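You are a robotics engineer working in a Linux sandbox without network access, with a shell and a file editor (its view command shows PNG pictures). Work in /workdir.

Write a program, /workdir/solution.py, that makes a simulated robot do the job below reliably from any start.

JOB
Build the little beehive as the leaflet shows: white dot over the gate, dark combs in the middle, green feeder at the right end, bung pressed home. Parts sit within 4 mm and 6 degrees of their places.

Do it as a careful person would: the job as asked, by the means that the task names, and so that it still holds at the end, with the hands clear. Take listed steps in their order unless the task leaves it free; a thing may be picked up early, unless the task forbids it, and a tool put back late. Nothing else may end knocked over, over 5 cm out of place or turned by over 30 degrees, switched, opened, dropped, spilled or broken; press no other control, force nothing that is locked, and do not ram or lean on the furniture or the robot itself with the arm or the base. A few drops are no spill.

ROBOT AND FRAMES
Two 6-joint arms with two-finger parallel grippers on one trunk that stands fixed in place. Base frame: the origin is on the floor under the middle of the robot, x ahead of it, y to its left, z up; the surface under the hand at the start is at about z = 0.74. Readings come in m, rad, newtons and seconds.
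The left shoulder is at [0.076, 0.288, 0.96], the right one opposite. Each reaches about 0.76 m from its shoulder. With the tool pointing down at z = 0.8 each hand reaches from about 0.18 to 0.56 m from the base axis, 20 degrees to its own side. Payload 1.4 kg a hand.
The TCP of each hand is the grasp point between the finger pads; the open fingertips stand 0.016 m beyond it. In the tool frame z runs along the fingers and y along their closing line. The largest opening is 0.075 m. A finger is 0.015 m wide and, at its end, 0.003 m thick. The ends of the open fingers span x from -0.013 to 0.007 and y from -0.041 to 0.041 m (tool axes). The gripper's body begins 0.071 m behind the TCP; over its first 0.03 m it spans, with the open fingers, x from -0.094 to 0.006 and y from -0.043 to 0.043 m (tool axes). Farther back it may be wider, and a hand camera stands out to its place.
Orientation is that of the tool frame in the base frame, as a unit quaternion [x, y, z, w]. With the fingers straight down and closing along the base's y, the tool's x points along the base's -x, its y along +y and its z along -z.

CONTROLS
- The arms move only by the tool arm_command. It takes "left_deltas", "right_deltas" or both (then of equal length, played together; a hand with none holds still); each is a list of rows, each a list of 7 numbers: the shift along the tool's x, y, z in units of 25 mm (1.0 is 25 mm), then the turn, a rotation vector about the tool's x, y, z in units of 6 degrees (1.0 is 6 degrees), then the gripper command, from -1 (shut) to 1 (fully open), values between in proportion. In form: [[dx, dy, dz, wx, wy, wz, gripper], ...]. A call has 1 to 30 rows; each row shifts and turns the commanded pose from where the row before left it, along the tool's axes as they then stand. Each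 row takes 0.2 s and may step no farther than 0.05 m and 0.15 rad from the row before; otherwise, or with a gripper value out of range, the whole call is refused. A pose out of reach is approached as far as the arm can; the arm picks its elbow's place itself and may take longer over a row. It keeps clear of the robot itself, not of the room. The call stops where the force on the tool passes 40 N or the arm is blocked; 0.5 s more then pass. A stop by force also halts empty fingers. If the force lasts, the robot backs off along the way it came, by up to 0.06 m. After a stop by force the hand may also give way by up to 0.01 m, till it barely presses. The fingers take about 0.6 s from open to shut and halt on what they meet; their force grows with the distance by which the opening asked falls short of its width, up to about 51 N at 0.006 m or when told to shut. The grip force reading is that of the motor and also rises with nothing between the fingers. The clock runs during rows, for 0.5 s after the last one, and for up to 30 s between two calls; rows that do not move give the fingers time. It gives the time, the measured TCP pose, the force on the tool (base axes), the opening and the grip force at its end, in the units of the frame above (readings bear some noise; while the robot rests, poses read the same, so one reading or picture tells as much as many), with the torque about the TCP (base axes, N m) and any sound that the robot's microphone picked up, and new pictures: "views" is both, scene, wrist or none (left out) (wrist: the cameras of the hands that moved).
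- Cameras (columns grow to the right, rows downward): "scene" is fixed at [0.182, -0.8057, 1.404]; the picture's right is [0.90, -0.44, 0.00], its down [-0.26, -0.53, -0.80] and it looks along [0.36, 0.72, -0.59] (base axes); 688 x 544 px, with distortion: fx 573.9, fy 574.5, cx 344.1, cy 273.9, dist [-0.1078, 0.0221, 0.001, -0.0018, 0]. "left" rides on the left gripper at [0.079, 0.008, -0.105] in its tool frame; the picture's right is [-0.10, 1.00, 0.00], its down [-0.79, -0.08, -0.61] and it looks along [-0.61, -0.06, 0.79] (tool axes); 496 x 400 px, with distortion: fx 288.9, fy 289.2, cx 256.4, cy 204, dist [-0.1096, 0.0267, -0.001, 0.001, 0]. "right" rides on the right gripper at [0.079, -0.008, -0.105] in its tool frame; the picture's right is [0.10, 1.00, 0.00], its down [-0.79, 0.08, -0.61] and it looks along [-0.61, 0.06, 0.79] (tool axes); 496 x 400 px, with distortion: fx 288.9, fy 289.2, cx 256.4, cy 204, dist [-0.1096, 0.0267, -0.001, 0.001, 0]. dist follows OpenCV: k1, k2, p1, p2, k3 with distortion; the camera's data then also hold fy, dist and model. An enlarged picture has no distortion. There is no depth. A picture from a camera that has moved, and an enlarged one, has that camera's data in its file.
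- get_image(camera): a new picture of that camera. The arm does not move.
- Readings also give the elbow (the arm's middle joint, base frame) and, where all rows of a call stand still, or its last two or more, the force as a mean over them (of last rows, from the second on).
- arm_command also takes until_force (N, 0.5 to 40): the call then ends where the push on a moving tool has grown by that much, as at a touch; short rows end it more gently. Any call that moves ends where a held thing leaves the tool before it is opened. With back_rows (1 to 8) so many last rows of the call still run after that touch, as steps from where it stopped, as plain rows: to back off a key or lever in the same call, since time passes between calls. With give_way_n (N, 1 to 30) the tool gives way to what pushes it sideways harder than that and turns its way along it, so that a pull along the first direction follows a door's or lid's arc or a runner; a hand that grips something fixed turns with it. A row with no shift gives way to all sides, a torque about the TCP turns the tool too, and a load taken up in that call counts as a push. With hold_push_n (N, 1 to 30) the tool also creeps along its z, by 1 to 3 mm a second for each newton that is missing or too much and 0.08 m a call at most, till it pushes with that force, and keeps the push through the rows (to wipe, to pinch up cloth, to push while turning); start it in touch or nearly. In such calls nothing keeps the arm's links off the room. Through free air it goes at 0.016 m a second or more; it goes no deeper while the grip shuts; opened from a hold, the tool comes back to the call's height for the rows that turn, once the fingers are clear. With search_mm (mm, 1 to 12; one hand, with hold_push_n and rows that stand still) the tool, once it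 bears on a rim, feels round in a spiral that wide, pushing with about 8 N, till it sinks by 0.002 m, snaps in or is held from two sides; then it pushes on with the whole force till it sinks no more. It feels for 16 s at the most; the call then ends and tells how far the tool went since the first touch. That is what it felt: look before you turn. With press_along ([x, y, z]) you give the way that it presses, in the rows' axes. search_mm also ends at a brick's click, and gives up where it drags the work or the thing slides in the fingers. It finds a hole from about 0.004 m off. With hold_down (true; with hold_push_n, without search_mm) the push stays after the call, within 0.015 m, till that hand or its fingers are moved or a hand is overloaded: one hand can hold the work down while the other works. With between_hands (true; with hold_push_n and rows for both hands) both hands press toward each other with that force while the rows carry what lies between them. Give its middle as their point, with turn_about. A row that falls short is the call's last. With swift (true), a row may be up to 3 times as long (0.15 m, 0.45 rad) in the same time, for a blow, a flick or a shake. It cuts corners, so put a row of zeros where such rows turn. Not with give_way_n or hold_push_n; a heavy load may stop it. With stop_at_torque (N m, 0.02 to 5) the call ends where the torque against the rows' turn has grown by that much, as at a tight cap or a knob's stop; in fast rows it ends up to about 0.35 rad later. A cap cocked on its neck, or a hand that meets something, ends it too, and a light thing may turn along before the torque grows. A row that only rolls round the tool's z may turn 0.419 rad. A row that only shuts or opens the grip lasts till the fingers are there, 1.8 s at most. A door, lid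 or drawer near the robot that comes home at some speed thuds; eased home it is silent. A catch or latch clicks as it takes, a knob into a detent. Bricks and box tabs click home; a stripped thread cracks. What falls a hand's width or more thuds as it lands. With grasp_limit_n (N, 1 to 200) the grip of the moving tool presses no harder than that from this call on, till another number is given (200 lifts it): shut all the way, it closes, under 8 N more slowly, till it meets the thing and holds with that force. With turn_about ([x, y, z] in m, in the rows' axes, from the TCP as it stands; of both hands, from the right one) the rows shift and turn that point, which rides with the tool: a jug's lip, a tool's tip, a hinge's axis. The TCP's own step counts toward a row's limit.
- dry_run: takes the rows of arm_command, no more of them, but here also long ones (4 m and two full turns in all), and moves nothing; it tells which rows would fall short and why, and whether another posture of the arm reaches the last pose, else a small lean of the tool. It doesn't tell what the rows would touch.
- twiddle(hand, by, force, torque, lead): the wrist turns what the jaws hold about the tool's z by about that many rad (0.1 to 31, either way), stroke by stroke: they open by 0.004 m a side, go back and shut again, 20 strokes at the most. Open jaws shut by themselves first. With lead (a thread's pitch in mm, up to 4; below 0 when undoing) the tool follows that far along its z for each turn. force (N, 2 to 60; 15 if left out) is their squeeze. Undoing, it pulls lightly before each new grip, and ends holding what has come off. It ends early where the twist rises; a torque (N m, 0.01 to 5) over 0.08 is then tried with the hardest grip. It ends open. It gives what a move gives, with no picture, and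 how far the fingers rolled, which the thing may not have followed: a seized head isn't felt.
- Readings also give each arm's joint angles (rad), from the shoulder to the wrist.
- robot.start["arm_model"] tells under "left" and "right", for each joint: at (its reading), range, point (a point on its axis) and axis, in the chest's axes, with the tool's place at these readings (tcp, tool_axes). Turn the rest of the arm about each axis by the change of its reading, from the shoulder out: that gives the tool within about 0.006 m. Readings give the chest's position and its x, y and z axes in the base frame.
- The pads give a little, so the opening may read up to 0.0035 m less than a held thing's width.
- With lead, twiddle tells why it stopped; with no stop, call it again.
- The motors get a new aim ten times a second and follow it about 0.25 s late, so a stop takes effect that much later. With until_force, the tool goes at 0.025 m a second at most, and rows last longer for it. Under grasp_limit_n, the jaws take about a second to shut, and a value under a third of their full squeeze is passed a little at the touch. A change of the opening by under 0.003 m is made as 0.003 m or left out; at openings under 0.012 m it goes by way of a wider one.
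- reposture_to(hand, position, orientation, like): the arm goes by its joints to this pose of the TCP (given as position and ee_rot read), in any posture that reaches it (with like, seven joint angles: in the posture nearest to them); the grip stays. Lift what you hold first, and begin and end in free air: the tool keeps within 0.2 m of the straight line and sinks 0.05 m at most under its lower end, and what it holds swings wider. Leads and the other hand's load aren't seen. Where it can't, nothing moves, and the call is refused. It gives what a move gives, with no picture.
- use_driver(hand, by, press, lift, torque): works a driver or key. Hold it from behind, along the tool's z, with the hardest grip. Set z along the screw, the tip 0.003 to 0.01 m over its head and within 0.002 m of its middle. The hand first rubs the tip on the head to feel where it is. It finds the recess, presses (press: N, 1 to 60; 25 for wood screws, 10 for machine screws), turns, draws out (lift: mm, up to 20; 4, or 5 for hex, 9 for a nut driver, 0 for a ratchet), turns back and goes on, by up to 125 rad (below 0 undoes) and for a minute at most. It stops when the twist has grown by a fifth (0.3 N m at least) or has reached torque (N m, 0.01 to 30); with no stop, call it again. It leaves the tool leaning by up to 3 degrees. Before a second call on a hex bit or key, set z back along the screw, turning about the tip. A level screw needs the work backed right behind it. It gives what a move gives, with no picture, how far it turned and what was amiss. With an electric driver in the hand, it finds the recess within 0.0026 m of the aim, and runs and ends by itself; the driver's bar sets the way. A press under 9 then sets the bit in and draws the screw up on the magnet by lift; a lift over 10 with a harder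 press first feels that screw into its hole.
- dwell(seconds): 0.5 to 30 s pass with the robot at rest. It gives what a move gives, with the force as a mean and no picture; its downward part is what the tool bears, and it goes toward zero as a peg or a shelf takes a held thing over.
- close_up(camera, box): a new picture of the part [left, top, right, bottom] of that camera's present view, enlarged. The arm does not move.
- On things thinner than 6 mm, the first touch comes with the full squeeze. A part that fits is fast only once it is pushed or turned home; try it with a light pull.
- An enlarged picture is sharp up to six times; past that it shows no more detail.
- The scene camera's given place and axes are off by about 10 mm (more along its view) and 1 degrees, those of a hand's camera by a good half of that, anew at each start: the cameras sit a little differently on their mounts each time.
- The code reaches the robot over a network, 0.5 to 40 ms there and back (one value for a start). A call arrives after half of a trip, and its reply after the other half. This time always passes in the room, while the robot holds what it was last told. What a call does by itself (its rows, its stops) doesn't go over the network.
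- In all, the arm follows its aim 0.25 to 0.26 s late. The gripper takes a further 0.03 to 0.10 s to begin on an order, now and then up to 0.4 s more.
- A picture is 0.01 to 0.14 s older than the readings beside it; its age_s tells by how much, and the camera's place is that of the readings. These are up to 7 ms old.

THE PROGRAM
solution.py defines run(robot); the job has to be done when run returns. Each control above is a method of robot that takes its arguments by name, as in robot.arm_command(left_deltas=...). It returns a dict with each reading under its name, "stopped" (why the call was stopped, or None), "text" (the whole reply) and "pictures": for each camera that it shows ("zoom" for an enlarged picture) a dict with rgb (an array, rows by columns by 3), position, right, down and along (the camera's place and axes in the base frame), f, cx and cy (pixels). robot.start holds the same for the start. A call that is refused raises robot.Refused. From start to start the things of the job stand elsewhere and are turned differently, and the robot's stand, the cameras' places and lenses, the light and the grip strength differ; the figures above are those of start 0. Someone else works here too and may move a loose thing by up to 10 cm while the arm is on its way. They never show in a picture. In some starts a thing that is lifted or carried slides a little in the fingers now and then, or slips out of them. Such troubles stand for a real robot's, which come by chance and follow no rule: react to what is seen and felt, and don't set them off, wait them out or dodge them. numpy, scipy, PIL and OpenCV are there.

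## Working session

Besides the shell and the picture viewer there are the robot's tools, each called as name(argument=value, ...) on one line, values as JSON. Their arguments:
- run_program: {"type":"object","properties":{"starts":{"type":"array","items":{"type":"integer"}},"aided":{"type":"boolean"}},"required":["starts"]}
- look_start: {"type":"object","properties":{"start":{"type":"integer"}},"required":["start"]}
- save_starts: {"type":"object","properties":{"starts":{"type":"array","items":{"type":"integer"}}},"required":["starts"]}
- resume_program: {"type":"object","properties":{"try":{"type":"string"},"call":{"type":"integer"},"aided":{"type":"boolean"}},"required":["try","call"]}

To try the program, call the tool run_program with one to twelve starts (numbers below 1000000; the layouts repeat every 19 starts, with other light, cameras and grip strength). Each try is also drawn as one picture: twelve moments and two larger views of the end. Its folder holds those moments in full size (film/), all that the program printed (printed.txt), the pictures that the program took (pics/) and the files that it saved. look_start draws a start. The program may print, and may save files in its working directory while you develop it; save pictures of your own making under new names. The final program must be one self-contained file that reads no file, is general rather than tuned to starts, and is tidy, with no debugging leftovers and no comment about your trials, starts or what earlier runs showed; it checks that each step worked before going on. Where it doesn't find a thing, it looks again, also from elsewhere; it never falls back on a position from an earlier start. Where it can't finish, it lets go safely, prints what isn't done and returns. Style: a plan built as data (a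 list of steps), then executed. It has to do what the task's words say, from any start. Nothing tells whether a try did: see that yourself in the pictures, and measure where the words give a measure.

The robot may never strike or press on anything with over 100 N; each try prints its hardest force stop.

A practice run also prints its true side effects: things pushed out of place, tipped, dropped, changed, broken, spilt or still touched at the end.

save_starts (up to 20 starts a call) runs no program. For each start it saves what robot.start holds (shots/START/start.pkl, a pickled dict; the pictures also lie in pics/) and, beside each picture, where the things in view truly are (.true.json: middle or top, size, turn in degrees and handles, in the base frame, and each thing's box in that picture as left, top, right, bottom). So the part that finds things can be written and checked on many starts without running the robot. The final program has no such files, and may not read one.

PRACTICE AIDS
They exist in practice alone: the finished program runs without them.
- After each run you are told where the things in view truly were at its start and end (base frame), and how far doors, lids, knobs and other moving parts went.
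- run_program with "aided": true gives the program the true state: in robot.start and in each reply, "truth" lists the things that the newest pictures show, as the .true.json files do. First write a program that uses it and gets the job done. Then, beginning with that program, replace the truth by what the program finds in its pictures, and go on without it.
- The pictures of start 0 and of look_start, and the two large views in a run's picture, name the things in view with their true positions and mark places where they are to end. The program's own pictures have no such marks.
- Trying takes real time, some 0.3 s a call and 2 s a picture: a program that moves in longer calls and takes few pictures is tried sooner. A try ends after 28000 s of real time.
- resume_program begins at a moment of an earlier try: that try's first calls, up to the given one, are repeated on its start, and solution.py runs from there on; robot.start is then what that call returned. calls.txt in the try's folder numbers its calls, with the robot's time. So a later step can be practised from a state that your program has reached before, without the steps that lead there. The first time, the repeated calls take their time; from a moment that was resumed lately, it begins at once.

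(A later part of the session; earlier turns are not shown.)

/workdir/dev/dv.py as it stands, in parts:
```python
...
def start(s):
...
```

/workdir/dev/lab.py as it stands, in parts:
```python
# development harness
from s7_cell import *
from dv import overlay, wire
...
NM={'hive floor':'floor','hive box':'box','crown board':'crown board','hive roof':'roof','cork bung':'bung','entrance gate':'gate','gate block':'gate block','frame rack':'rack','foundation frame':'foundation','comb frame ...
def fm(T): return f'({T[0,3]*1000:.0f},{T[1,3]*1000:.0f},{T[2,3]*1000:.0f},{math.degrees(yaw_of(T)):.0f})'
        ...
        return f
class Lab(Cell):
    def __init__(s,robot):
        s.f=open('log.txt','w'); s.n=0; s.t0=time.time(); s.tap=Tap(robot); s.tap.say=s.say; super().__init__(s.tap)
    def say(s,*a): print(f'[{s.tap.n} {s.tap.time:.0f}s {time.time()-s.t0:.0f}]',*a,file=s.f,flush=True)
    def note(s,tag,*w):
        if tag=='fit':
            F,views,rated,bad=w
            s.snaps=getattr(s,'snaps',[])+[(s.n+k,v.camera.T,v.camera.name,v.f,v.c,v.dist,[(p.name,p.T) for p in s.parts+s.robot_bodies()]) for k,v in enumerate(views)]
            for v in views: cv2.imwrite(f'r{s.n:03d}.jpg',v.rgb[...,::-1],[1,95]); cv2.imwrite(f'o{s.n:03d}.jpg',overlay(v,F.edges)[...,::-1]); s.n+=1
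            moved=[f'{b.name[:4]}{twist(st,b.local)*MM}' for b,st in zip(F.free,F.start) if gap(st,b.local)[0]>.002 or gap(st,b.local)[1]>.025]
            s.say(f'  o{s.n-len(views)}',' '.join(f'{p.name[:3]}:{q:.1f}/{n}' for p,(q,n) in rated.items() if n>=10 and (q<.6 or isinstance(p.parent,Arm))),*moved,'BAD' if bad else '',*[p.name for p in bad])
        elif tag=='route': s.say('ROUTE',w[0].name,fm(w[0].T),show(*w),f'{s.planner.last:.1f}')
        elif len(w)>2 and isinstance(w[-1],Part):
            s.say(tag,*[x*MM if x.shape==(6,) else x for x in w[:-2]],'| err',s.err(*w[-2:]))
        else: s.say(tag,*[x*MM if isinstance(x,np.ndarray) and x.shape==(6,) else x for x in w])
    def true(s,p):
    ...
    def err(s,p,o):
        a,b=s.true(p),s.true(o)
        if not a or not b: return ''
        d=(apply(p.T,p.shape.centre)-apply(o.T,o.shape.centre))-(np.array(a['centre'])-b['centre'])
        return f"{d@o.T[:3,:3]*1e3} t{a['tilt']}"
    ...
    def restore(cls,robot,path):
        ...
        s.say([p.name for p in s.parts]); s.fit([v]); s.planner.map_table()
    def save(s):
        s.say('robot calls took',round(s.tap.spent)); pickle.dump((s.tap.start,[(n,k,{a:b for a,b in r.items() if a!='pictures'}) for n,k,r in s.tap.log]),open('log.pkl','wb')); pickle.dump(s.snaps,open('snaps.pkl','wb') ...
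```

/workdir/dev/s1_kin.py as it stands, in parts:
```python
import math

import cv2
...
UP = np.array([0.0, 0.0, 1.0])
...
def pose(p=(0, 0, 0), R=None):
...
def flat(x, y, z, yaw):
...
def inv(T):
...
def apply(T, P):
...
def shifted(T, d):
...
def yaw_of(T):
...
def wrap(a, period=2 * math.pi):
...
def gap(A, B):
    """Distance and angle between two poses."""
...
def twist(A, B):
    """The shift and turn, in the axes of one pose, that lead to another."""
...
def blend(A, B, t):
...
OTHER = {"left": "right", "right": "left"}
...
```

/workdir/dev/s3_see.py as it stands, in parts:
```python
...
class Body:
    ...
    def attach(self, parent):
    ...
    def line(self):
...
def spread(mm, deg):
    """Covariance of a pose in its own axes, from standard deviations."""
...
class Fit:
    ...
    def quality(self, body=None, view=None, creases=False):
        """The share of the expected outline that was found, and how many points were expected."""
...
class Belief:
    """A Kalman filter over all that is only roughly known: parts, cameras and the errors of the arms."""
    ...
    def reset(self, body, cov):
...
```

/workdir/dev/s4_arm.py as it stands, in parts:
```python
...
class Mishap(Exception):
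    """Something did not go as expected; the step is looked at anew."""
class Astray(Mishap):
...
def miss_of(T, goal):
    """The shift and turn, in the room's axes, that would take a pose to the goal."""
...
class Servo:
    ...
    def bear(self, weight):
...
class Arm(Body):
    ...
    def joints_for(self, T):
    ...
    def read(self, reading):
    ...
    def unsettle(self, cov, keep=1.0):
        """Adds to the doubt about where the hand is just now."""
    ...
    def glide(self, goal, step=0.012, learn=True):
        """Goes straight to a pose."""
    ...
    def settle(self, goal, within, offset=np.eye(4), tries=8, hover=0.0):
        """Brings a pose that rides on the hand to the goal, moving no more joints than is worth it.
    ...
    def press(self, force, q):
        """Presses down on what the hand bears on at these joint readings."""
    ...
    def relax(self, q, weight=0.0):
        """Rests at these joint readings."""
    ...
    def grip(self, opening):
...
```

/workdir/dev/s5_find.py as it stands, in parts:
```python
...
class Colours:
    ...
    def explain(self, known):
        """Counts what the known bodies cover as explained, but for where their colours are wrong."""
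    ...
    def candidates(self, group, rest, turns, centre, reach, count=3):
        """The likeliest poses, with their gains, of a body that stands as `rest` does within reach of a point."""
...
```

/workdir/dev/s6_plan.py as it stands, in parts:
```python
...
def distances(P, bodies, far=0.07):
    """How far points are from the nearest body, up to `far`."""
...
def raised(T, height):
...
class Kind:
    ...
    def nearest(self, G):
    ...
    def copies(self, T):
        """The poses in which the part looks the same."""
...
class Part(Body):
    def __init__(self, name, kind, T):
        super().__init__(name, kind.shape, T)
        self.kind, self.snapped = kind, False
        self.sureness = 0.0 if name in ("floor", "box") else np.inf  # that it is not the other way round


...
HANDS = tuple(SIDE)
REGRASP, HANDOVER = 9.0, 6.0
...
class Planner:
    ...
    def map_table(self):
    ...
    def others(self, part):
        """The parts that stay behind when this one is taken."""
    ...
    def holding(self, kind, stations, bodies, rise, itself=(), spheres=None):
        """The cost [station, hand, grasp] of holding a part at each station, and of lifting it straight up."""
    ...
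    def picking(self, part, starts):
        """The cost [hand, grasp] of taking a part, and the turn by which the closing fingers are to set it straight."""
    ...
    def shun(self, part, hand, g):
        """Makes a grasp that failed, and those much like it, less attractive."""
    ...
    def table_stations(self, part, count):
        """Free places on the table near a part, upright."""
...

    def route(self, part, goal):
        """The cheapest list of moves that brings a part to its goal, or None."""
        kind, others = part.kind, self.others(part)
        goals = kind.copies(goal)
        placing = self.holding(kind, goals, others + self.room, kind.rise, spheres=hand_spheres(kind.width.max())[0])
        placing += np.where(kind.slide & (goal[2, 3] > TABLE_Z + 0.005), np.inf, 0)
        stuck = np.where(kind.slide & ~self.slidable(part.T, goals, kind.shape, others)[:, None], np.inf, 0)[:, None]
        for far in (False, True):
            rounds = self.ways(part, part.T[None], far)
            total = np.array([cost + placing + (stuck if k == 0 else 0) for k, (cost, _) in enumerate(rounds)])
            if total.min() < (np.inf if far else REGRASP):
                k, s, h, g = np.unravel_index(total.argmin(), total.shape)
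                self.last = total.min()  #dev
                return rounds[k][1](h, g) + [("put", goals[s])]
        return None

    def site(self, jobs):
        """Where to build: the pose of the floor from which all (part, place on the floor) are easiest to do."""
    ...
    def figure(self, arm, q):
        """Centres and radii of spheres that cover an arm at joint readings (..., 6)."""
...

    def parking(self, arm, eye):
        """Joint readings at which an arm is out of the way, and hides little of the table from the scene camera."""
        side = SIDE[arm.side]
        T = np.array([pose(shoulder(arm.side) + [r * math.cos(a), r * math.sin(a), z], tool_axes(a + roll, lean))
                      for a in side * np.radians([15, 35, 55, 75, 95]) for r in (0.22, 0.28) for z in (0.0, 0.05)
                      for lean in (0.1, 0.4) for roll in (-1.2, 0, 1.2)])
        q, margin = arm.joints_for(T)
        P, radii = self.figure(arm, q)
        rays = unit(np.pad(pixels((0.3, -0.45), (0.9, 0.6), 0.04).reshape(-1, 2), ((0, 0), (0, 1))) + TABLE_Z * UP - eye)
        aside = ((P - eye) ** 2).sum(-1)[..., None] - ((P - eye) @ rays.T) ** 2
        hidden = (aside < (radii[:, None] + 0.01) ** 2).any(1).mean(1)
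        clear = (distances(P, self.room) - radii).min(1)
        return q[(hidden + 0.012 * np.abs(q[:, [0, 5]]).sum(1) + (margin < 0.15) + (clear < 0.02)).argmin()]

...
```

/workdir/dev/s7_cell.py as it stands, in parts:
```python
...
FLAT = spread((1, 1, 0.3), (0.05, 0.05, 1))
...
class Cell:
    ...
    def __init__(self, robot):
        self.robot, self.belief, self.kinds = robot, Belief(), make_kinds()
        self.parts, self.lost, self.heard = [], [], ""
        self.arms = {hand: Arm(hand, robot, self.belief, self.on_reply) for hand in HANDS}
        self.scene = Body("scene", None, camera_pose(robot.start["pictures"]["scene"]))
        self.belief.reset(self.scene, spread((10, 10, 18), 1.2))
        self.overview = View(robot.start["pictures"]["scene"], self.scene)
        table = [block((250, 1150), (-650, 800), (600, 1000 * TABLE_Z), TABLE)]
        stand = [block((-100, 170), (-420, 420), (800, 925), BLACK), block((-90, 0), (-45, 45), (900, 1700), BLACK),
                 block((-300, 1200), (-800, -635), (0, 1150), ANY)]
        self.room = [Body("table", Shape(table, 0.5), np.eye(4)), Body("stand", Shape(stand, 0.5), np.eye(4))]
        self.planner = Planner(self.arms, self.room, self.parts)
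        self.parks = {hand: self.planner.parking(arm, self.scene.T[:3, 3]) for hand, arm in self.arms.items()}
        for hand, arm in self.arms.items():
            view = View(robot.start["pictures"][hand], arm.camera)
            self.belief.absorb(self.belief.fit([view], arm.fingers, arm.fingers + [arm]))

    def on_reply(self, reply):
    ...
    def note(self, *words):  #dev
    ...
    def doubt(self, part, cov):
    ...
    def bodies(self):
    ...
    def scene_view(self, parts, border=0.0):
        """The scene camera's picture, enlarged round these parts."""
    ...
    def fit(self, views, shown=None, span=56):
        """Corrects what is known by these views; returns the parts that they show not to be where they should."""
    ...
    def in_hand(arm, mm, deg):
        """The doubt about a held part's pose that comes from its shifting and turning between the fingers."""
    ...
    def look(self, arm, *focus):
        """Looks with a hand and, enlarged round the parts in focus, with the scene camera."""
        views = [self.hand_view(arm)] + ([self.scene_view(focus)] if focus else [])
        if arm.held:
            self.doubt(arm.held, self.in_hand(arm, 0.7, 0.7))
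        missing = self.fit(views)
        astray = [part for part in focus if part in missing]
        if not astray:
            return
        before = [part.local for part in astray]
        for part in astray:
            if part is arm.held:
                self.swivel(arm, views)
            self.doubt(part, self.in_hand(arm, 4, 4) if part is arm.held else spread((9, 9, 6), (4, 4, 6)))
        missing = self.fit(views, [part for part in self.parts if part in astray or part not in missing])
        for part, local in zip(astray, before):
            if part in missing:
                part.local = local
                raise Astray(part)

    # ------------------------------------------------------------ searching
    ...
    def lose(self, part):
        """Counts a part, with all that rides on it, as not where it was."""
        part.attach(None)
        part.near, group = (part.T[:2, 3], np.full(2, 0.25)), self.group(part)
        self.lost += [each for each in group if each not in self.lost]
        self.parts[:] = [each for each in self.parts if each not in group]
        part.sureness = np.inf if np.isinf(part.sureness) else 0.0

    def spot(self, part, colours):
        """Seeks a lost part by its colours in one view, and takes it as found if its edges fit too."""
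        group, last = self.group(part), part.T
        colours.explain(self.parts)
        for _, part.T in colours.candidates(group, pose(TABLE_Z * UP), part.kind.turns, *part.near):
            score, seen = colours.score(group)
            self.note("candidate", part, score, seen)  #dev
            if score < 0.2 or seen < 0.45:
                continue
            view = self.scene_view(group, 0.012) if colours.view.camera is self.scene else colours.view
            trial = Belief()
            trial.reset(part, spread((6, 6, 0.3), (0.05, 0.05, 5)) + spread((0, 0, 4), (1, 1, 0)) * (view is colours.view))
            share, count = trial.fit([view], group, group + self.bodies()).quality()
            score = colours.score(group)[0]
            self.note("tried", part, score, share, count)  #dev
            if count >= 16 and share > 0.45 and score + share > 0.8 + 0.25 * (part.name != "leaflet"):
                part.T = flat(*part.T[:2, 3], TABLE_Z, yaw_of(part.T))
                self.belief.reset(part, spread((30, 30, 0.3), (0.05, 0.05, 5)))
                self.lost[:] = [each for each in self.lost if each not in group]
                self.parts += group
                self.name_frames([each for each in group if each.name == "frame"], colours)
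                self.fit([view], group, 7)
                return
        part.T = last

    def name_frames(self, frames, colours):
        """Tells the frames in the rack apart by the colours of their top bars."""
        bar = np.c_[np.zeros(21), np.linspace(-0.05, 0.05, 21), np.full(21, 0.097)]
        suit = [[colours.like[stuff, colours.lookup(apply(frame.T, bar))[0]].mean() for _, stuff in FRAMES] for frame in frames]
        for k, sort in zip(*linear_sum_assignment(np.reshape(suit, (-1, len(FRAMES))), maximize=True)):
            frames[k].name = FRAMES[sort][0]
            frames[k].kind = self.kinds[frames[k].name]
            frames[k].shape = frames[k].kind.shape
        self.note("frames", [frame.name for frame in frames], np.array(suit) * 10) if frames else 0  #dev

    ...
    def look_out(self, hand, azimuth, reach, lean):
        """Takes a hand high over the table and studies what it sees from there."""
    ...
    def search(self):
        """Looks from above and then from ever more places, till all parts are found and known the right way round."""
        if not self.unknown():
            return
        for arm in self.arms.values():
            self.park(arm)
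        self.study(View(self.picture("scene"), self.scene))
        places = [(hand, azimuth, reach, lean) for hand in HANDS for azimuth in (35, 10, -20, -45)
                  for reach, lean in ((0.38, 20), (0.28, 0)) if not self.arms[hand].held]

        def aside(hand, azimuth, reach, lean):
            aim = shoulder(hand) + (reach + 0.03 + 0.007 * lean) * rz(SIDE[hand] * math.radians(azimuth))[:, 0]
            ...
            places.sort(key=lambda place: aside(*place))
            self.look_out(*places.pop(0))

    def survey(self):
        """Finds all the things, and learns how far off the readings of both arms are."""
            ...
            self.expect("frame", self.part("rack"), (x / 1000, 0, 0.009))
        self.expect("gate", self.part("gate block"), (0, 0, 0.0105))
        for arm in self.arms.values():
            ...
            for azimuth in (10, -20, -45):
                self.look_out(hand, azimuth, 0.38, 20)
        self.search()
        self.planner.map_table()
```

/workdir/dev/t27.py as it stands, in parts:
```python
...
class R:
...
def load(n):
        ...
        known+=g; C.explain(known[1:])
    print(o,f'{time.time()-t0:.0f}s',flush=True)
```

```bash
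cd /workdir/dev; python3 - <<'EOF'
s=open('s7_cell.py').read()
s=s.replace("(0, 0, 0.0105))","(0, 0, 0.006))")
s=s.replace('''                part.local = local
                raise Astray(part)
''','''                part.local = local
                raise Astray([each for each in part.line() if each in missing][-1])
''')
s=s.replace('''        """Counts a part, with all that rides on it, as not where it was."""
        part.attach(None)
''','''        """Counts a part, with all that rides on it, as not where it was."""
        if part.parent not in self.arms.values():
            part.haunts.append((part.parent, part.local))
        part.attach(None)
''')
a=s.index('    def spot(self'); b=s.index('    def name_frames')
s=s[:a]+'''    def spot(self, part, colours):
        """Seeks a lost part in one view, where it has been and where its colours are; its edges must fit too."""
        group, last = self.group(part), part.T
        colours.explain(self.parts)
        options = [(parent, local) for parent, local in part.haunts[:-3:-1] if parent not in self.lost]
        options += [(None, T) for _, T in colours.candidates(group, pose(TABLE_Z * UP), part.kind.turns, *part.near)]
        for part.parent, part.local in options:
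            score, seen = colours.score(group)
            self.note("candidate", part, score, seen)  #dev
            if part.parent is None and (score < 0.2 or seen < 0.45):
                continue
            view = self.scene_view(group, 0.012) if colours.view.camera is self.scene else colours.view
            slack = spread((0, 0, 4), (1, 1, 0)) * (view is colours.view) if part.parent is None else spread(5, 6)
            trial = Belief()
            trial.reset(part, spread((6, 6, 0.3), (0.05, 0.05, 5)) + slack)
            share, count = trial.fit([view], group, group + self.bodies()).quality()
            score = colours.score(group)[0]
            self.note("tried", part, score, share, count)  #dev
            if count >= 16 and share > 0.45 and score + share > (0.8 if part.name == "leaflet" or part.parent else 1.05):
                if part.parent is None:
                    part.T = flat(*part.T[:2, 3], TABLE_Z, yaw_of(part.T))
                self.belief.reset(part, spread((30, 30, 0.3), (0.05, 0.05, 5)) if part.parent is None else spread(4, 3))
                self.lost[:] = [each for each in self.lost if each not in group]
                self.parts += group
                self.name_frames([each for each in group if each.name == "frame"], colours)
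                self.fit([view], group, 7)
                return
        part.parent, part.local = None, last

'''+s[b:]
open('s7_cell.py','w').write(s)
s=open('s6_plan.py').read()
s=s.replace("self.kind, self.snapped = kind, False","self.kind, self.snapped, self.haunts = kind, False, []")
s=s.replace('''    def route(self, part, goal):
        """The cheapest list of moves that brings a part to its goal, or None."""''','''    def route(self, part, goal, afresh=False):
        """The cheapest list of moves that brings a part to its goal, or None; `afresh` asks for another grasp."""''')
s=s.replace('''            if total.min() < (np.inf if far else REGRASP):''','''            total[0] += 30 * afresh
            if total.min() < (np.inf if far else REGRASP):''')
open('s6_plan.py','w').write(s)
EOF
cat > s8_job.py <<'EOF'
from s7_cell import *  #dev

# ---------------------------------------------------------------- the job


class Mouth:
    """A tight spot, met `height` above the seat by the part's section at `level`. All in mm."""

    def __init__(self, height, within, level=0, aside=(0, 0)):
        self.height, self.within, self.key = height / 1000, within, pose((0, 0, level / 1000))
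        self.aside = np.array(aside) / 1000


class Step:
    """Put a part of this name on the one named `on`, at this place (mm), by way of these tight spots.

    `force` (N) sets it down; a part that `snaps` is then pressed home; one that `covers` shuts in those before it.
    """

    def __init__(self, name, on=None, place=(0, 0, 0), mouths=(), force=2.0, snaps=False, covers=False):
        self.name, self.on, self.place, self.mouths = name, on, pose(np.array(place) / 1000), mouths
        self.force, self.snaps, self.covers = force, snaps, covers
        self.part, self.rounds, self.failures = None, 0, 0


def slot(name, k):
    return Step(name, "box", (34 * (k - 3.5), 0, 11.3), [Mouth(86, (2.0, 1.5)), Mouth(13.5, (1.5, 0.5), level=85)])


def leaflet_steps():
    return [Step("floor"),
            Step("gate", "floor", (0, -68, 18.5), [Mouth(17.5, (0.6, 1.0))]),
            Step("box", "floor", (0, 17.3, 17.7), [Mouth(18, (1.2, 0.8), aside=(0, 1.7))], covers=True),
            slot("comb", 3), slot("comb", 4),
            slot("foundation", 1), slot("foundation", 2), slot("foundation", 5),
            slot("feeder", 6),
            Step("crown board", "box", (0, 0, 110), [Mouth(0, (0.8, 0.8))], force=0, covers=True),
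            Step("bung", "crown board", (0, 0, 10.5), [Mouth(14, (0.8, 0.8))], snaps=True),
            Step("roof", "box", (0, 0, 98), [Mouth(21, (1.2, 1.2)), Mouth(0, (0.8, 0.8))], force=0, covers=True)]


HOVER = 0.007
RETRIES = np.array([(0, 0), (0, 0), (0, 1), (0, -1), (1, 0), (-1, 0)]) * 0.001
LOOSE = (3, 3, 5, 2.5, 2.5, 2.5)
FINGERTIP = pose((0.0069, 0, 0.016))
PUSHES = (6, 12, 16, 19, 22, 25, 28)
MOST_ROUNDS = 12


class Builder(Cell):
    """Carries out the steps."""

    def __init__(self, robot, steps):
        super().__init__(robot)
        self.steps, self.site, self.sliding, self.grasp = steps, None, False, None

    def holder(self):
        return next((arm for arm in self.arms.values() if arm.held), None)

    def check_grip(self, arm):
        if arm.gap < 0.003:
            raise Mishap(f"the {arm.held.name} slipped out")

    def carry(self, arm, T):
        """Takes the held part to a pose."""
        self.travel(arm, T @ inv(arm.held.local), self.sliding)
        self.check_grip(arm)

    # ------------------------------------------------------------ taking and leaving

    def close_on(self, arm, part, g, G):
        """Goes down over a grasp and shuts the fingers."""
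        arm.settle(raised(part.T @ G, 0.04), LOOSE, tries=3)
        arm.glide(part.T @ G)
        miss = arm.settle(part.T @ G, (2.5, 1.5, 1.8, 2, 2, 2), tries=5)
        self.note("at grasp", miss_of(arm.T, part.T @ G))  #dev
        if miss > 3:
            raise Mishap(f"the fingers did not get to the {part.name}")
        arm.grip(0.0)
        self.note("gap", arm.gap)  #dev
        if not -0.005 < arm.gap - part.kind.width[g] < 0.006:
            self.doubt(part, spread(4, 3))
            raise Mishap(f"the fingers missed the {part.name}")

    def hold(self, arm, part):
        if part.parent not in self.arms.values():
            part.haunts.append((part.parent, part.local))
        part.attach(arm)
        arm.held = part
        self.belief.reset(part, self.in_hand(arm, 2.5, 2.5))
        arm.unsettle(spread(1.5, 0.4))

    def take(self, part, hand, g, skew):
        arm, kind, support = self.arms[hand], part.kind, part.parent
        self.park(self.arms[OTHER[hand]])
        pivot = pose(kind.G[g, :3, 3])
        G = pivot @ flat(0, 0, 0, skew) @ inv(pivot) @ kind.G[g]
        self.grasp, arm.opening = (part, hand, g), OPEN if skew else kind.opening[g]
        self.travel(arm, raised(part.T @ G, 0.04))
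        self.look(arm, part)
        self.close_on(arm, part, g, G)
        self.hold(arm, part)
        self.sliding = kind.slide[g]
        if skew:
            part.local = inv(kind.G[g])
            self.doubt(part, self.in_hand(arm, 5, 1) + spread(0, (0, 0, 12)))
            arm.relax(arm.q)
            self.look(arm, part)
        if support is not None:
            self.doubt(support.line()[-1], FLAT)
        if not self.sliding:
            arm.servo.bear(kind.weight)
            arm.glide(raised(arm.T, kind.rise))
            self.check_grip(arm)
            self.look(arm, part)

    def let_go(self, arm, q, play, support=None):
        part = arm.held
        arm.relax(q)
        self.check_grip(arm)
        arm.grip(min(arm.gap + play, OPEN))
        part.attach(support)
        arm.held, self.sliding = None, False
        if support is None:
            part.T = flat(*part.T[:2, 3], TABLE_Z, yaw_of(part.T))
        self.belief.reset(part, 16 * FLAT if support is None else spread(3, 2))
        arm.unsettle(spread(1.5, 0.4))

    def back_off(self, arm):
        """Draws the hand up, as far as the arm reaches."""
        for height in (0.045, 0.03, 0.02):
            if arm.joints_for(raised(arm.T, height))[1] > 0:
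                return arm.glide(raised(arm.T, height), learn=False)

    def pass_over(self, part, station, hand, g):
        giver, arm, kind = self.holder(), self.arms[hand], part.kind
        self.park(arm)
        self.carry(giver, station)
        giver.settle(station, (6, 6, 6, 2, 2, 3), part.local, tries=3)
        self.look(giver, part)
        self.grasp, arm.opening = (part, hand, g), kind.opening[g]
        self.travel(arm, raised(part.T @ kind.G[g], 0.04))
        self.look(arm, part)
        self.close_on(arm, part, g, kind.G[g])
        giver.held = None
        self.hold(arm, part)
        giver.relax(giver.q)
        arm.relax(arm.q, kind.weight)
        giver.grip(kind.opening[g] + 0.01)
        self.back_off(giver)
        self.park(giver)
        self.check_grip(arm)
        self.look(arm, part)

    def set_down(self, part, station):
        """Puts the held part on the table."""
        arm = self.holder()
        if self.sliding:
            self.carry(arm, raised(station, 0.002))
            arm.settle(station, (5, 5, 9, 5, 5, 2), part.local, tries=3)
        else:
            self.carry(arm, raised(station, 0.025))
            self.look(arm, part)
            arm.settle(raised(station, 0.02), (4, 4, 6, 1.5, 1.5, 2), part.local, tries=4)
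            arm.glide(raised(station, -0.004) @ inv(part.local), 0.006, learn=False)
        self.let_go(arm, arm.q, 0.02)
        self.back_off(arm)
        self.look(arm, part)

    # ------------------------------------------------------------ fitting parts together

    def enter(self, part, support, place, mouth):
        """Aims the held part at a tight spot by sight, and dips it in."""
        arm = self.holder()

        def height():
            return (part.T @ mouth.key - support.T @ place @ mouth.key)[2, 3] - mouth.height

        for shift in RETRIES:
            entry = shifted(place, np.r_[mouth.aside + shift, mouth.height])
            if abs(height() - HOVER) > 0.005:
                arm.glide(support.T @ raised(entry, HOVER + 0.001) @ inv(part.local), 0.008, learn=False)
            for _ in range(3):
                self.look(arm, part, support)
                before = arm.q
                off = arm.settle(support.T @ entry @ mouth.key, mouth.within + (3, 1.1, 1.1, 0.7), part.local @ mouth.key, hover=HOVER)
                self.note("aimed", np.array([off]), twist(support.T @ entry @ mouth.key, part.T @ mouth.key), part, support)  #dev
                if np.abs(arm.q - before).max() < 0.025 and off < 1.5:
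                    break
            q, above = arm.q, height()
            for depth in (0.008, 0.017):
                arm.dip(q, part.local @ mouth.key, above + depth)
                self.check_grip(arm)
                self.note("dipped", twist(support.T @ entry @ mouth.key, part.T @ mouth.key), part, support)  #dev
                if height() < (-0.005 if mouth.height else 0.0):
                    return
            if not mouth.height and height() < 0.002:
                return
        raise Mishap(f"the {part.name} does not go in")

    def seat(self, part, step, support, place):
        """Brings the held part over its place, passes it through the tight spots, and sets it down."""
        arm, over = self.holder(), raised(place, part.kind.rise + 0.006)
        self.carry(arm, support.T @ over)
        part.haunts.append((support, place))
        if part.kind.rise > step.mouths[0].height + 0.015:
            self.look(arm, part, support)
            arm.settle(support.T @ over, (3, 3, 6, 1.5, 1.5, 1.5), part.local, tries=3)
        for mouth in step.mouths:
            self.enter(part, support, place, mouth)
        q = arm.q
        if step.force:
            arm.glide(support.T @ place @ inv(part.local), 0.005, learn=False)
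            q = arm.joints_for(support.T @ place @ inv(part.local))[0]
            self.note("down", twist(support.T @ place, part.T), part, support)  #dev
            arm.press(step.force, q)
            self.note("pressed", twist(support.T @ place, part.T), part, support)  #dev
        self.doubt(support.line()[-1], FLAT)
        self.let_go(arm, q, 0.008, support)
        part.local = blend(part.local, place, 0.7)
        self.back_off(arm)
        self.look(arm, part, support)
        self.note("left", twist(support.T @ place, part.T), part, support)  #dev

    def press_home(self, part):
        """Presses on a part's top with the shut fingertips, ever harder, till it snaps in."""
        cost = self.planner.picking(part, part.T[None])[0]
        h, g = np.unravel_index(cost.argmin(), cost.shape)
        arm = self.arms[HANDS[h]]
        self.park(self.arms[OTHER[arm.side]])
        self.grasp, arm.opening = (part, arm.side, g), 0.0
        touch = pose(part.shape.hi[2] * UP, part.kind.G[g, :3, :3]) @ inv(FINGERTIP)
        self.travel(arm, raised(part.T @ touch, 0.02))
        self.look(arm, part, part.parent)
        arm.settle(raised(part.T @ touch, 0.008), (2, 2, 3, 3, 3, 3), tries=5)
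        arm.glide(part.T @ touch, 0.004, learn=False)
        q, self.heard = arm.joints_for(part.T @ touch)[0], ""
        try:
            for force in PUSHES:
                arm.press(force, q)
                self.note("push", force, miss_of(arm.T, part.T @ touch), part, part.parent)  #dev
                if "snap" in self.heard:
                    break
        finally:
            part.snapped = "snap" in self.heard
        arm.relax(q)
        self.doubt(part.parent, FLAT)
        self.back_off(arm)
        self.look(arm, part, part.parent)

    # ------------------------------------------------------------ working through the steps

    def choose_site(self):
        pool, places, jobs = list(self.parts), {None: np.eye(4)}, []
        for step in self.steps:
            step.part = next(part for part in pool if part.name == step.name)
            pool.remove(step.part)
            places[step.name] = places[step.on] @ step.place
            jobs.append((step.part, places[step.name]))
        self.site = self.planner.site(jobs)

    def goal(self, step):
        return self.site if step.on is None else self.part(step.on).T @ step.place

    def placed(self, step):
        part = step.part
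        if part not in self.parts or part.parent in self.arms.values():
            return False
        if step.on is None:
            return len(self.group(part)) > 1 or (np.array(gap(self.site, part.T)) < (0.015, 0.1)).all()
        misses = np.abs([twist(goal, part.T) for goal in part.kind.copies(self.goal(step))])
        return (misses < np.r_[[0.003] * 3, np.radians([4, 4, 4 if part.kind.turns < 3 else 12])]).all(1).any()

    def done(self, step):
        return self.placed(step) and (step.part.snapped or not step.snaps)

    def due(self):
        """The step to work on: that of the part in hand, or else the first one that is open and not shut in."""
        first = max([k for k, step in enumerate(self.steps) if step.covers and self.done(step)], default=0)
        open_steps = [step for step in self.steps[first:] if not self.done(step)]
        return next(iter([step for step in self.steps if step.part.parent in self.arms.values()] + open_steps), None)

    def advance(self, step):
        """Plans a part's way to its place, and carries it out up to where the part is next put down."""
        part = step.part
        if self.placed(step):
            return self.press_home(part)
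        moves = self.planner.route(part, self.goal(step), self.holder() is not None and step.failures % 3 == 2)
        self.note("route", part, moves)  #dev
        if moves is None:
            raise Mishap(f"the {part.name} is out of reach")
        for move in moves:
            if move[0] == "take":
                self.take(part, *move[1:])
            elif move[0] == "pass":
                self.pass_over(part, *move[1:])
            elif move is moves[-1] and step.on is not None:
                support = self.part(step.on)
                places = part.kind.copies(step.place)
                return self.seat(part, step, support, min(places, key=lambda place: gap(support.T @ place, move[1])[1]))
            else:
                return self.set_down(part, move[1])

    def recover(self, mishap):
        """Gets the hands clear after a mishap, and notes what has to be sought."""
        if self.grasp and not isinstance(mishap, Astray):
            self.planner.shun(*self.grasp)
        self.grasp = None
        for arm in sorted(self.arms.values(), key=lambda arm: arm.held is not None):
            part = arm.held
            if part and arm.gap < 0.003:
                self.lose(part)
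                arm.held, self.sliding = None, False
                arm.servo.bear(0.0)
            elif part and self.sliding:
                self.let_go(arm, arm.q, 0.02)
            if not arm.held and not arm.opening:
                arm.grip(min(max(arm.gap, 0.016) + 0.014, OPEN))
            for _ in range(3):
                if self.planner.clearance(arm) < 0.012:
                    self.back_off(arm)
        if isinstance(mishap, Astray) and mishap.part in self.parts and mishap.part.parent not in self.arms.values():
            self.lose(mishap.part)

    def build(self):
        """Works on till all steps are done or one has failed too often."""
        mishap, step, setbacks = None, None, 0
        while setbacks < 40:
            try:
                if mishap:
                    self.recover(mishap)
                mishap = None
                self.search()
                if any(part.name != "leaflet" for part in self.lost):
                    return
                if self.site is None:
                    self.planner.map_table()
                    self.choose_site()
                step = self.due()
                if step is None or step.rounds == MOST_ROUNDS:
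                    return
                step.rounds += 1
                self.keep()  #dev
                self.advance(step)
            except (Mishap, self.robot.Refused) as error:
                self.note("MISHAP", error)  #dev
                mishap, setbacks = error, setbacks + 1
                if step:
                    step.failures += 1

    def keep(self):  #dev
        pass  #dev

    def finish(self):
        """Puts down what is still held, draws the hands back, and tells what is not done."""
        for _ in range(4):
            try:
                arm = self.holder()
                if arm:
                    self.set_down(arm.held, self.planner.refuge(arm))
                for arm in self.arms.values():
                    self.park(arm)
                break
            except (Mishap, self.robot.Refused) as error:
                with contextlib.suppress(Mishap, self.robot.Refused):
                    self.recover(error)
        for part in self.lost:
            print(f"Not found: the {part.name}")
        undone = [step.name for step in self.steps if not self.done(step)]
        print("Not done: " + ", ".join(undone) if undone else "The beehive is built.")
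EOF
python3 - <<'EOF'
s=open('/workdir/dev/s6_plan.py').read()
s=s.replace('''    def parking(self''','''    def clearance(self, arm):
        """How far a hand, with what it holds, is from the things on the table."""
        P, radii = self.figure(arm, arm.q)
        if arm.held:
            P, radii = np.r_[P, apply(arm.held.T, arm.held.kind.skin)], np.r_[radii, np.zeros(len(arm.held.kind.skin))]
        return (distances(P, self.others(arm.held) + self.room[:1]) - radii).min()

    def refuge(self, arm):
        """The nearest place on the table where the hand can put down what it holds."""
        part = arm.held
        table = self.table_stations(part, 260)
        cost = self.holding(part.kind, table, self.others(part) + self.room, 0.0)
        cost = cost[:, HANDS.index(arm.side), part.kind.nearest(inv(part.local))]
        if not np.isfinite(cost).any():
            raise Mishap(f"no room for the {part.name}")
        return table[(cost + 8 * np.linalg.norm(table[:, :2, 3] - part.T[:2, 3], axis=1)).argmin()]

    def parking(self''')
open('/workdir/dev/s6_plan.py','w').write(s)
s=open('/workdir/dev/s1_kin.py').read()
s=s.replace("import math\n","import contextlib\nimport math\n",1)
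open('/workdir/dev/s1_kin.py','w').write(s)
s=open('/workdir/dev/s7_cell.py').read()
s=s.replace('''        self.search()
        self.planner.map_table()
''','')
s=s.replace('''                self.look_out(hand, azimuth, 0.38, 20)
''','''                with contextlib.suppress(Mishap):
                    self.look_out(hand, azimuth, 0.38, 20)
''').replace('''            self.look_out(*places.pop(0))
''','''            with contextlib.suppress(Mishap):
                self.look_out(*places.pop(0))
''')
open('/workdir/dev/s7_cell.py','w').write(s)
s=open('/workdir/dev/lab.py').read()
s=s.replace("from s7_cell import *","from s8_job import *").replace("class Lab(Cell)","class Lab(Builder)").replace("super().__init__(s.tap)","super().__init__(s.tap,leaflet_steps())")
s=s.replace("        elif tag=='route'","""        elif tag in('candidate','tried'): s.say(tag,w[0].name,fm(w[0].T),*[f'{x:.2f}' for x in w[1:]])
        elif tag=='route'""")
s=s.replace("    def save(s):","""    def report(s,truth):
        o=''
        for p in s.parts:
            T=[t for t in truth if NM.get(t['name'])==p.name]
            if T and p.name!='leaflet':
                c=apply(p.T,p.shape.centre); t=min(T,key=lambda t:np.linalg.norm(t['centre']-c))
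                o+=f" {p.name[:3]} {np.linalg.norm(c-t['centre'])*1e3:.0f},{math.degrees(wrap(yaw_of(p.T)-math.radians(t['yaw']),2*math.pi/p.kind.turns)):.0f}"+(f'[{p.sureness:.0f}]' if p.sureness<1e9 else '')
        return o+' LOST '*bool(s.lost)+' '.join(p.name for p in s.lost)
    def save(s):""")
s=s.replace("""        a,b=s.true(p),s.true(o)
""","""        a,b=s.true(p),s.true(o)
""")
s+='''def go(robot,state=None,cls=None):
    cls=cls or Lab
    c=cls.restore(robot,state) if state else cls(robot)
    try:
        if not state: c.survey(); c.say('FOUND',c.report(robot.start.get('truth',[])))
        c.build(); c.finish(); c.say('END',[s.name for s in c.steps if not c.done(s)])
    except Exception: c.say(traceback.format_exc())
    finally: c.save()
'''
open('/workdir/dev/lab.py','w').write(s)
EOF
cat > t29.py <<'EOF'
# replay of the survey on the recordings
from t27 import *
import os
class Replay(Lab):
    def park(s,arm): pass
    def travel(s,arm,T,slide=False):
        s.k=s.todo.pop(0); s.on_reply(s.rec[s.k][3])
    def picture(s,camera,box=None):
        if camera!='scene': r=s.rec[s.k]; assert r[0]==camera
        elif box is None: r=s.rec[0]; s.on_reply(r[3])
        else:
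            box=np.array(box); m=(box[:2]+box[2:])/2
            opts=[(np.abs(np.array(r[1])-box).sum(),i) for i,r in enumerate(s.rec) if r[1] and (np.abs((np.array(r[1][:2])+r[1][2:])/2-m)<.3*(np.array(r[1][2:])-r[1][:2])).all()]
            r=s.rec[min(opts)[1] if opts else 0]
        return next(iter(r[2]['pictures'].values()))
for n in eval(sys.argv[1]):
    os.makedirs(f'/tmp/rp{n}',exist_ok=True); os.chdir(f'/tmp/rp{n}'); os.system('rm -f *.jpg')
    st,rec=load(n); t0=time.time(); c=Replay(R(st)); c.rec=rec; c.todo=[i for i,r in enumerate(rec) if r[0]!='scene']
    try: c.survey()
    except Exception: print(traceback.format_exc())
    print(n,c.report(rec[0][2]['truth']+st['truth']),f'{time.time()-t0:.0f}s',flush=True)
EOF
export OMP_NUM_THREADS=1 OPENBLAS_NUM_THREADS=1; python3 t29.py "range(19,28)" > /tmp/a.txt 2>&1 & python3 t29.py "[28,29,30,31,32,33,34,35,37]" > /tmp/b.txt 2>&1; wait; cat /tmp/a.txt /tmp/b.txt
```

```text
19  box 1,-0[5] flo 1,-0[78] cro 2,0 rac 2,0 com 1,0 fou 2,0 fou 2,0 fee 2,0 com 1,0 fou 2,0 gat 1,-0 gat 1,-0 bun 2,9 roo 2,0 24s
20  box 1,0[13] roo 5,0 flo 2,1[73] cro 1,1 rac 5,0 com 6,0 fou 5,0 fou 5,0 fee 4,1 com 4,1 fou 4,0 gat 2,1 gat 2,1 bun 3,1 20s
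21  box 5,-0[9] roo 5,-0 flo 1,-1[93] cro 3,-0 rac 5,-1 com 6,-0 fou 6,-1 fou 4,-1 fee 5,-1 com 4,-0 fou 3,-1 gat 2,-1 gat 2,-1 bun 3,-1 22s
22  box 6,-0[10] roo 5,-1 flo 3,-1[79] cro 4,-1 rac 1,-1 com 2,-1 fou 1,-1 fou 2,-1 fee 1,-1 com 2,-1 fou 1,-1 gat 3,-1 gat 3,-1 bun 1,10 20s
23  box 1,0[7] roo 1,-0 flo 1,0[67] cro 2,-0 rac 1,-0 com 1,-0 fou 2,-0 fou 1,-0 fee 3,-0 com 2,-0 fou 2,-0 gat 1,-0 gat 1,-0 bun 1,10 21s
24  box 4,-0[13] roo 2,0 flo 3,-0[86] cro 3,0 rac 2,-0 com 2,-0 fou 2,0 fou 2,0 fee 3,-0 com 2,-0 fou 2,-0 gat 3,0 gat 3,0 bun 3,6 16s
25  box 1,0[11] roo 1,0 flo 1,-0[88] cro 1,0 rac 2,-0 com 2,-0 fou 2,0 fou 2,-0 fee 2,0 com 2,0 fou 2,-0 gat 2,-0 gat 2,0 bun 1,4 13s
26  box 4,-0[9] roo 2,-0 flo 2,-0[79] cro 4,-0 rac 2,-0 com 1,0 fou 1,0 fou 1,0 fee 2,0 com 2,0 fou 1,0 gat 2,-0 gat 2,-0 bun 1,-2 11s
27  box 2,0[8] roo 2,0 flo 1,0[104] cro 2,0 rac 1,0 com 1,0 fou 1,0 fou 1,0 fee 1,0 com 1,0 fou 1,0 gat 1,-0 gat 1,-0 bun 1,-9 10s
28  cro 314,2 gat 50,-1 gat 50,-1 box 23,3[0] flo 14,6[6] rac 33,7 com 45,7 com 61,7 fou 36,8 fou 56,7 fee 53,7 fou 21,5 roo 72,2 LOST bung 32s
29  box 3,-0[15] roo 5,-0 flo 3,-0[76] cro 2,-0 rac 4,0 com 4,0 fou 4,0 fou 4,0 fee 4,0 com 4,0 fou 4,0 gat 3,0 gat 3,0 bun 4,-2 19s
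30  box 6,0[18] roo 3,-1 flo 3,-0[86] cro 5,-0 rac 1,-0 com 1,-0 fou 2,-0 fou 1,-0 fee 1,-0 com 2,-0 fou 2,-0 gat 3,-0 gat 3,-0 bun 2,-1 20s
31  box 1,0[2] roo 1,-0 flo 1,0[79] cro 2,-0 rac 1,0 com 1,0 fou 2,0 fou 2,0 fee 2,0 com 2,-0 fou 2,0 gat 2,-0 gat 2,-0 LOST bung 24s
32  box 2,0[8] cro 3,1 rac 2,-0 com 3,-0 fou 3,-0 fou 3,-0 fee 3,-1 com 3,-0 fou 3,-0 roo 3,0 flo 2,0[18] gat 3,-1 gat 2,-0 LOST bung 27s
33  box 6,-0[15] roo 3,1 flo 4,1[94] cro 5,0 rac 2,0 com 2,0 fou 2,0 fou 2,0 fee 2,0 com 2,0 fou 2,0 gat 4,0 gat 4,0 bun 3,1 12s
34  box 5,-0[13] roo 3,-0 flo 4,0[103] cro 4,0 rac 2,-0 com 2,-0 fou 2,-0 fou 2,-0 fee 3,-0 com 2,-0 fou 2,-0 gat 3,-0 gat 3,-0 bun 2,-7 11s
35  flo 5,-1[56] cro 4,-0 gat 3,-0 gat 3,-0 bun 4,9 box 5,-0[2] rac 2,-0 com 3,-0 fou 3,-0 fou 3,-0 fee 2,-0 com 3,-0 fou 3,-0 roo 3,0 LOST leaflet 14s
37  box 7,-1[8] roo 5,-1 flo 6,-0[98] cro 7,0 rac 3,-0 com 3,-0 fou 3,-0 fou 3,-0 fee 3,-0 com 4,-0 fou 4,-0 gat 4,-0 gat 4,-0 LOST bung 13s
```

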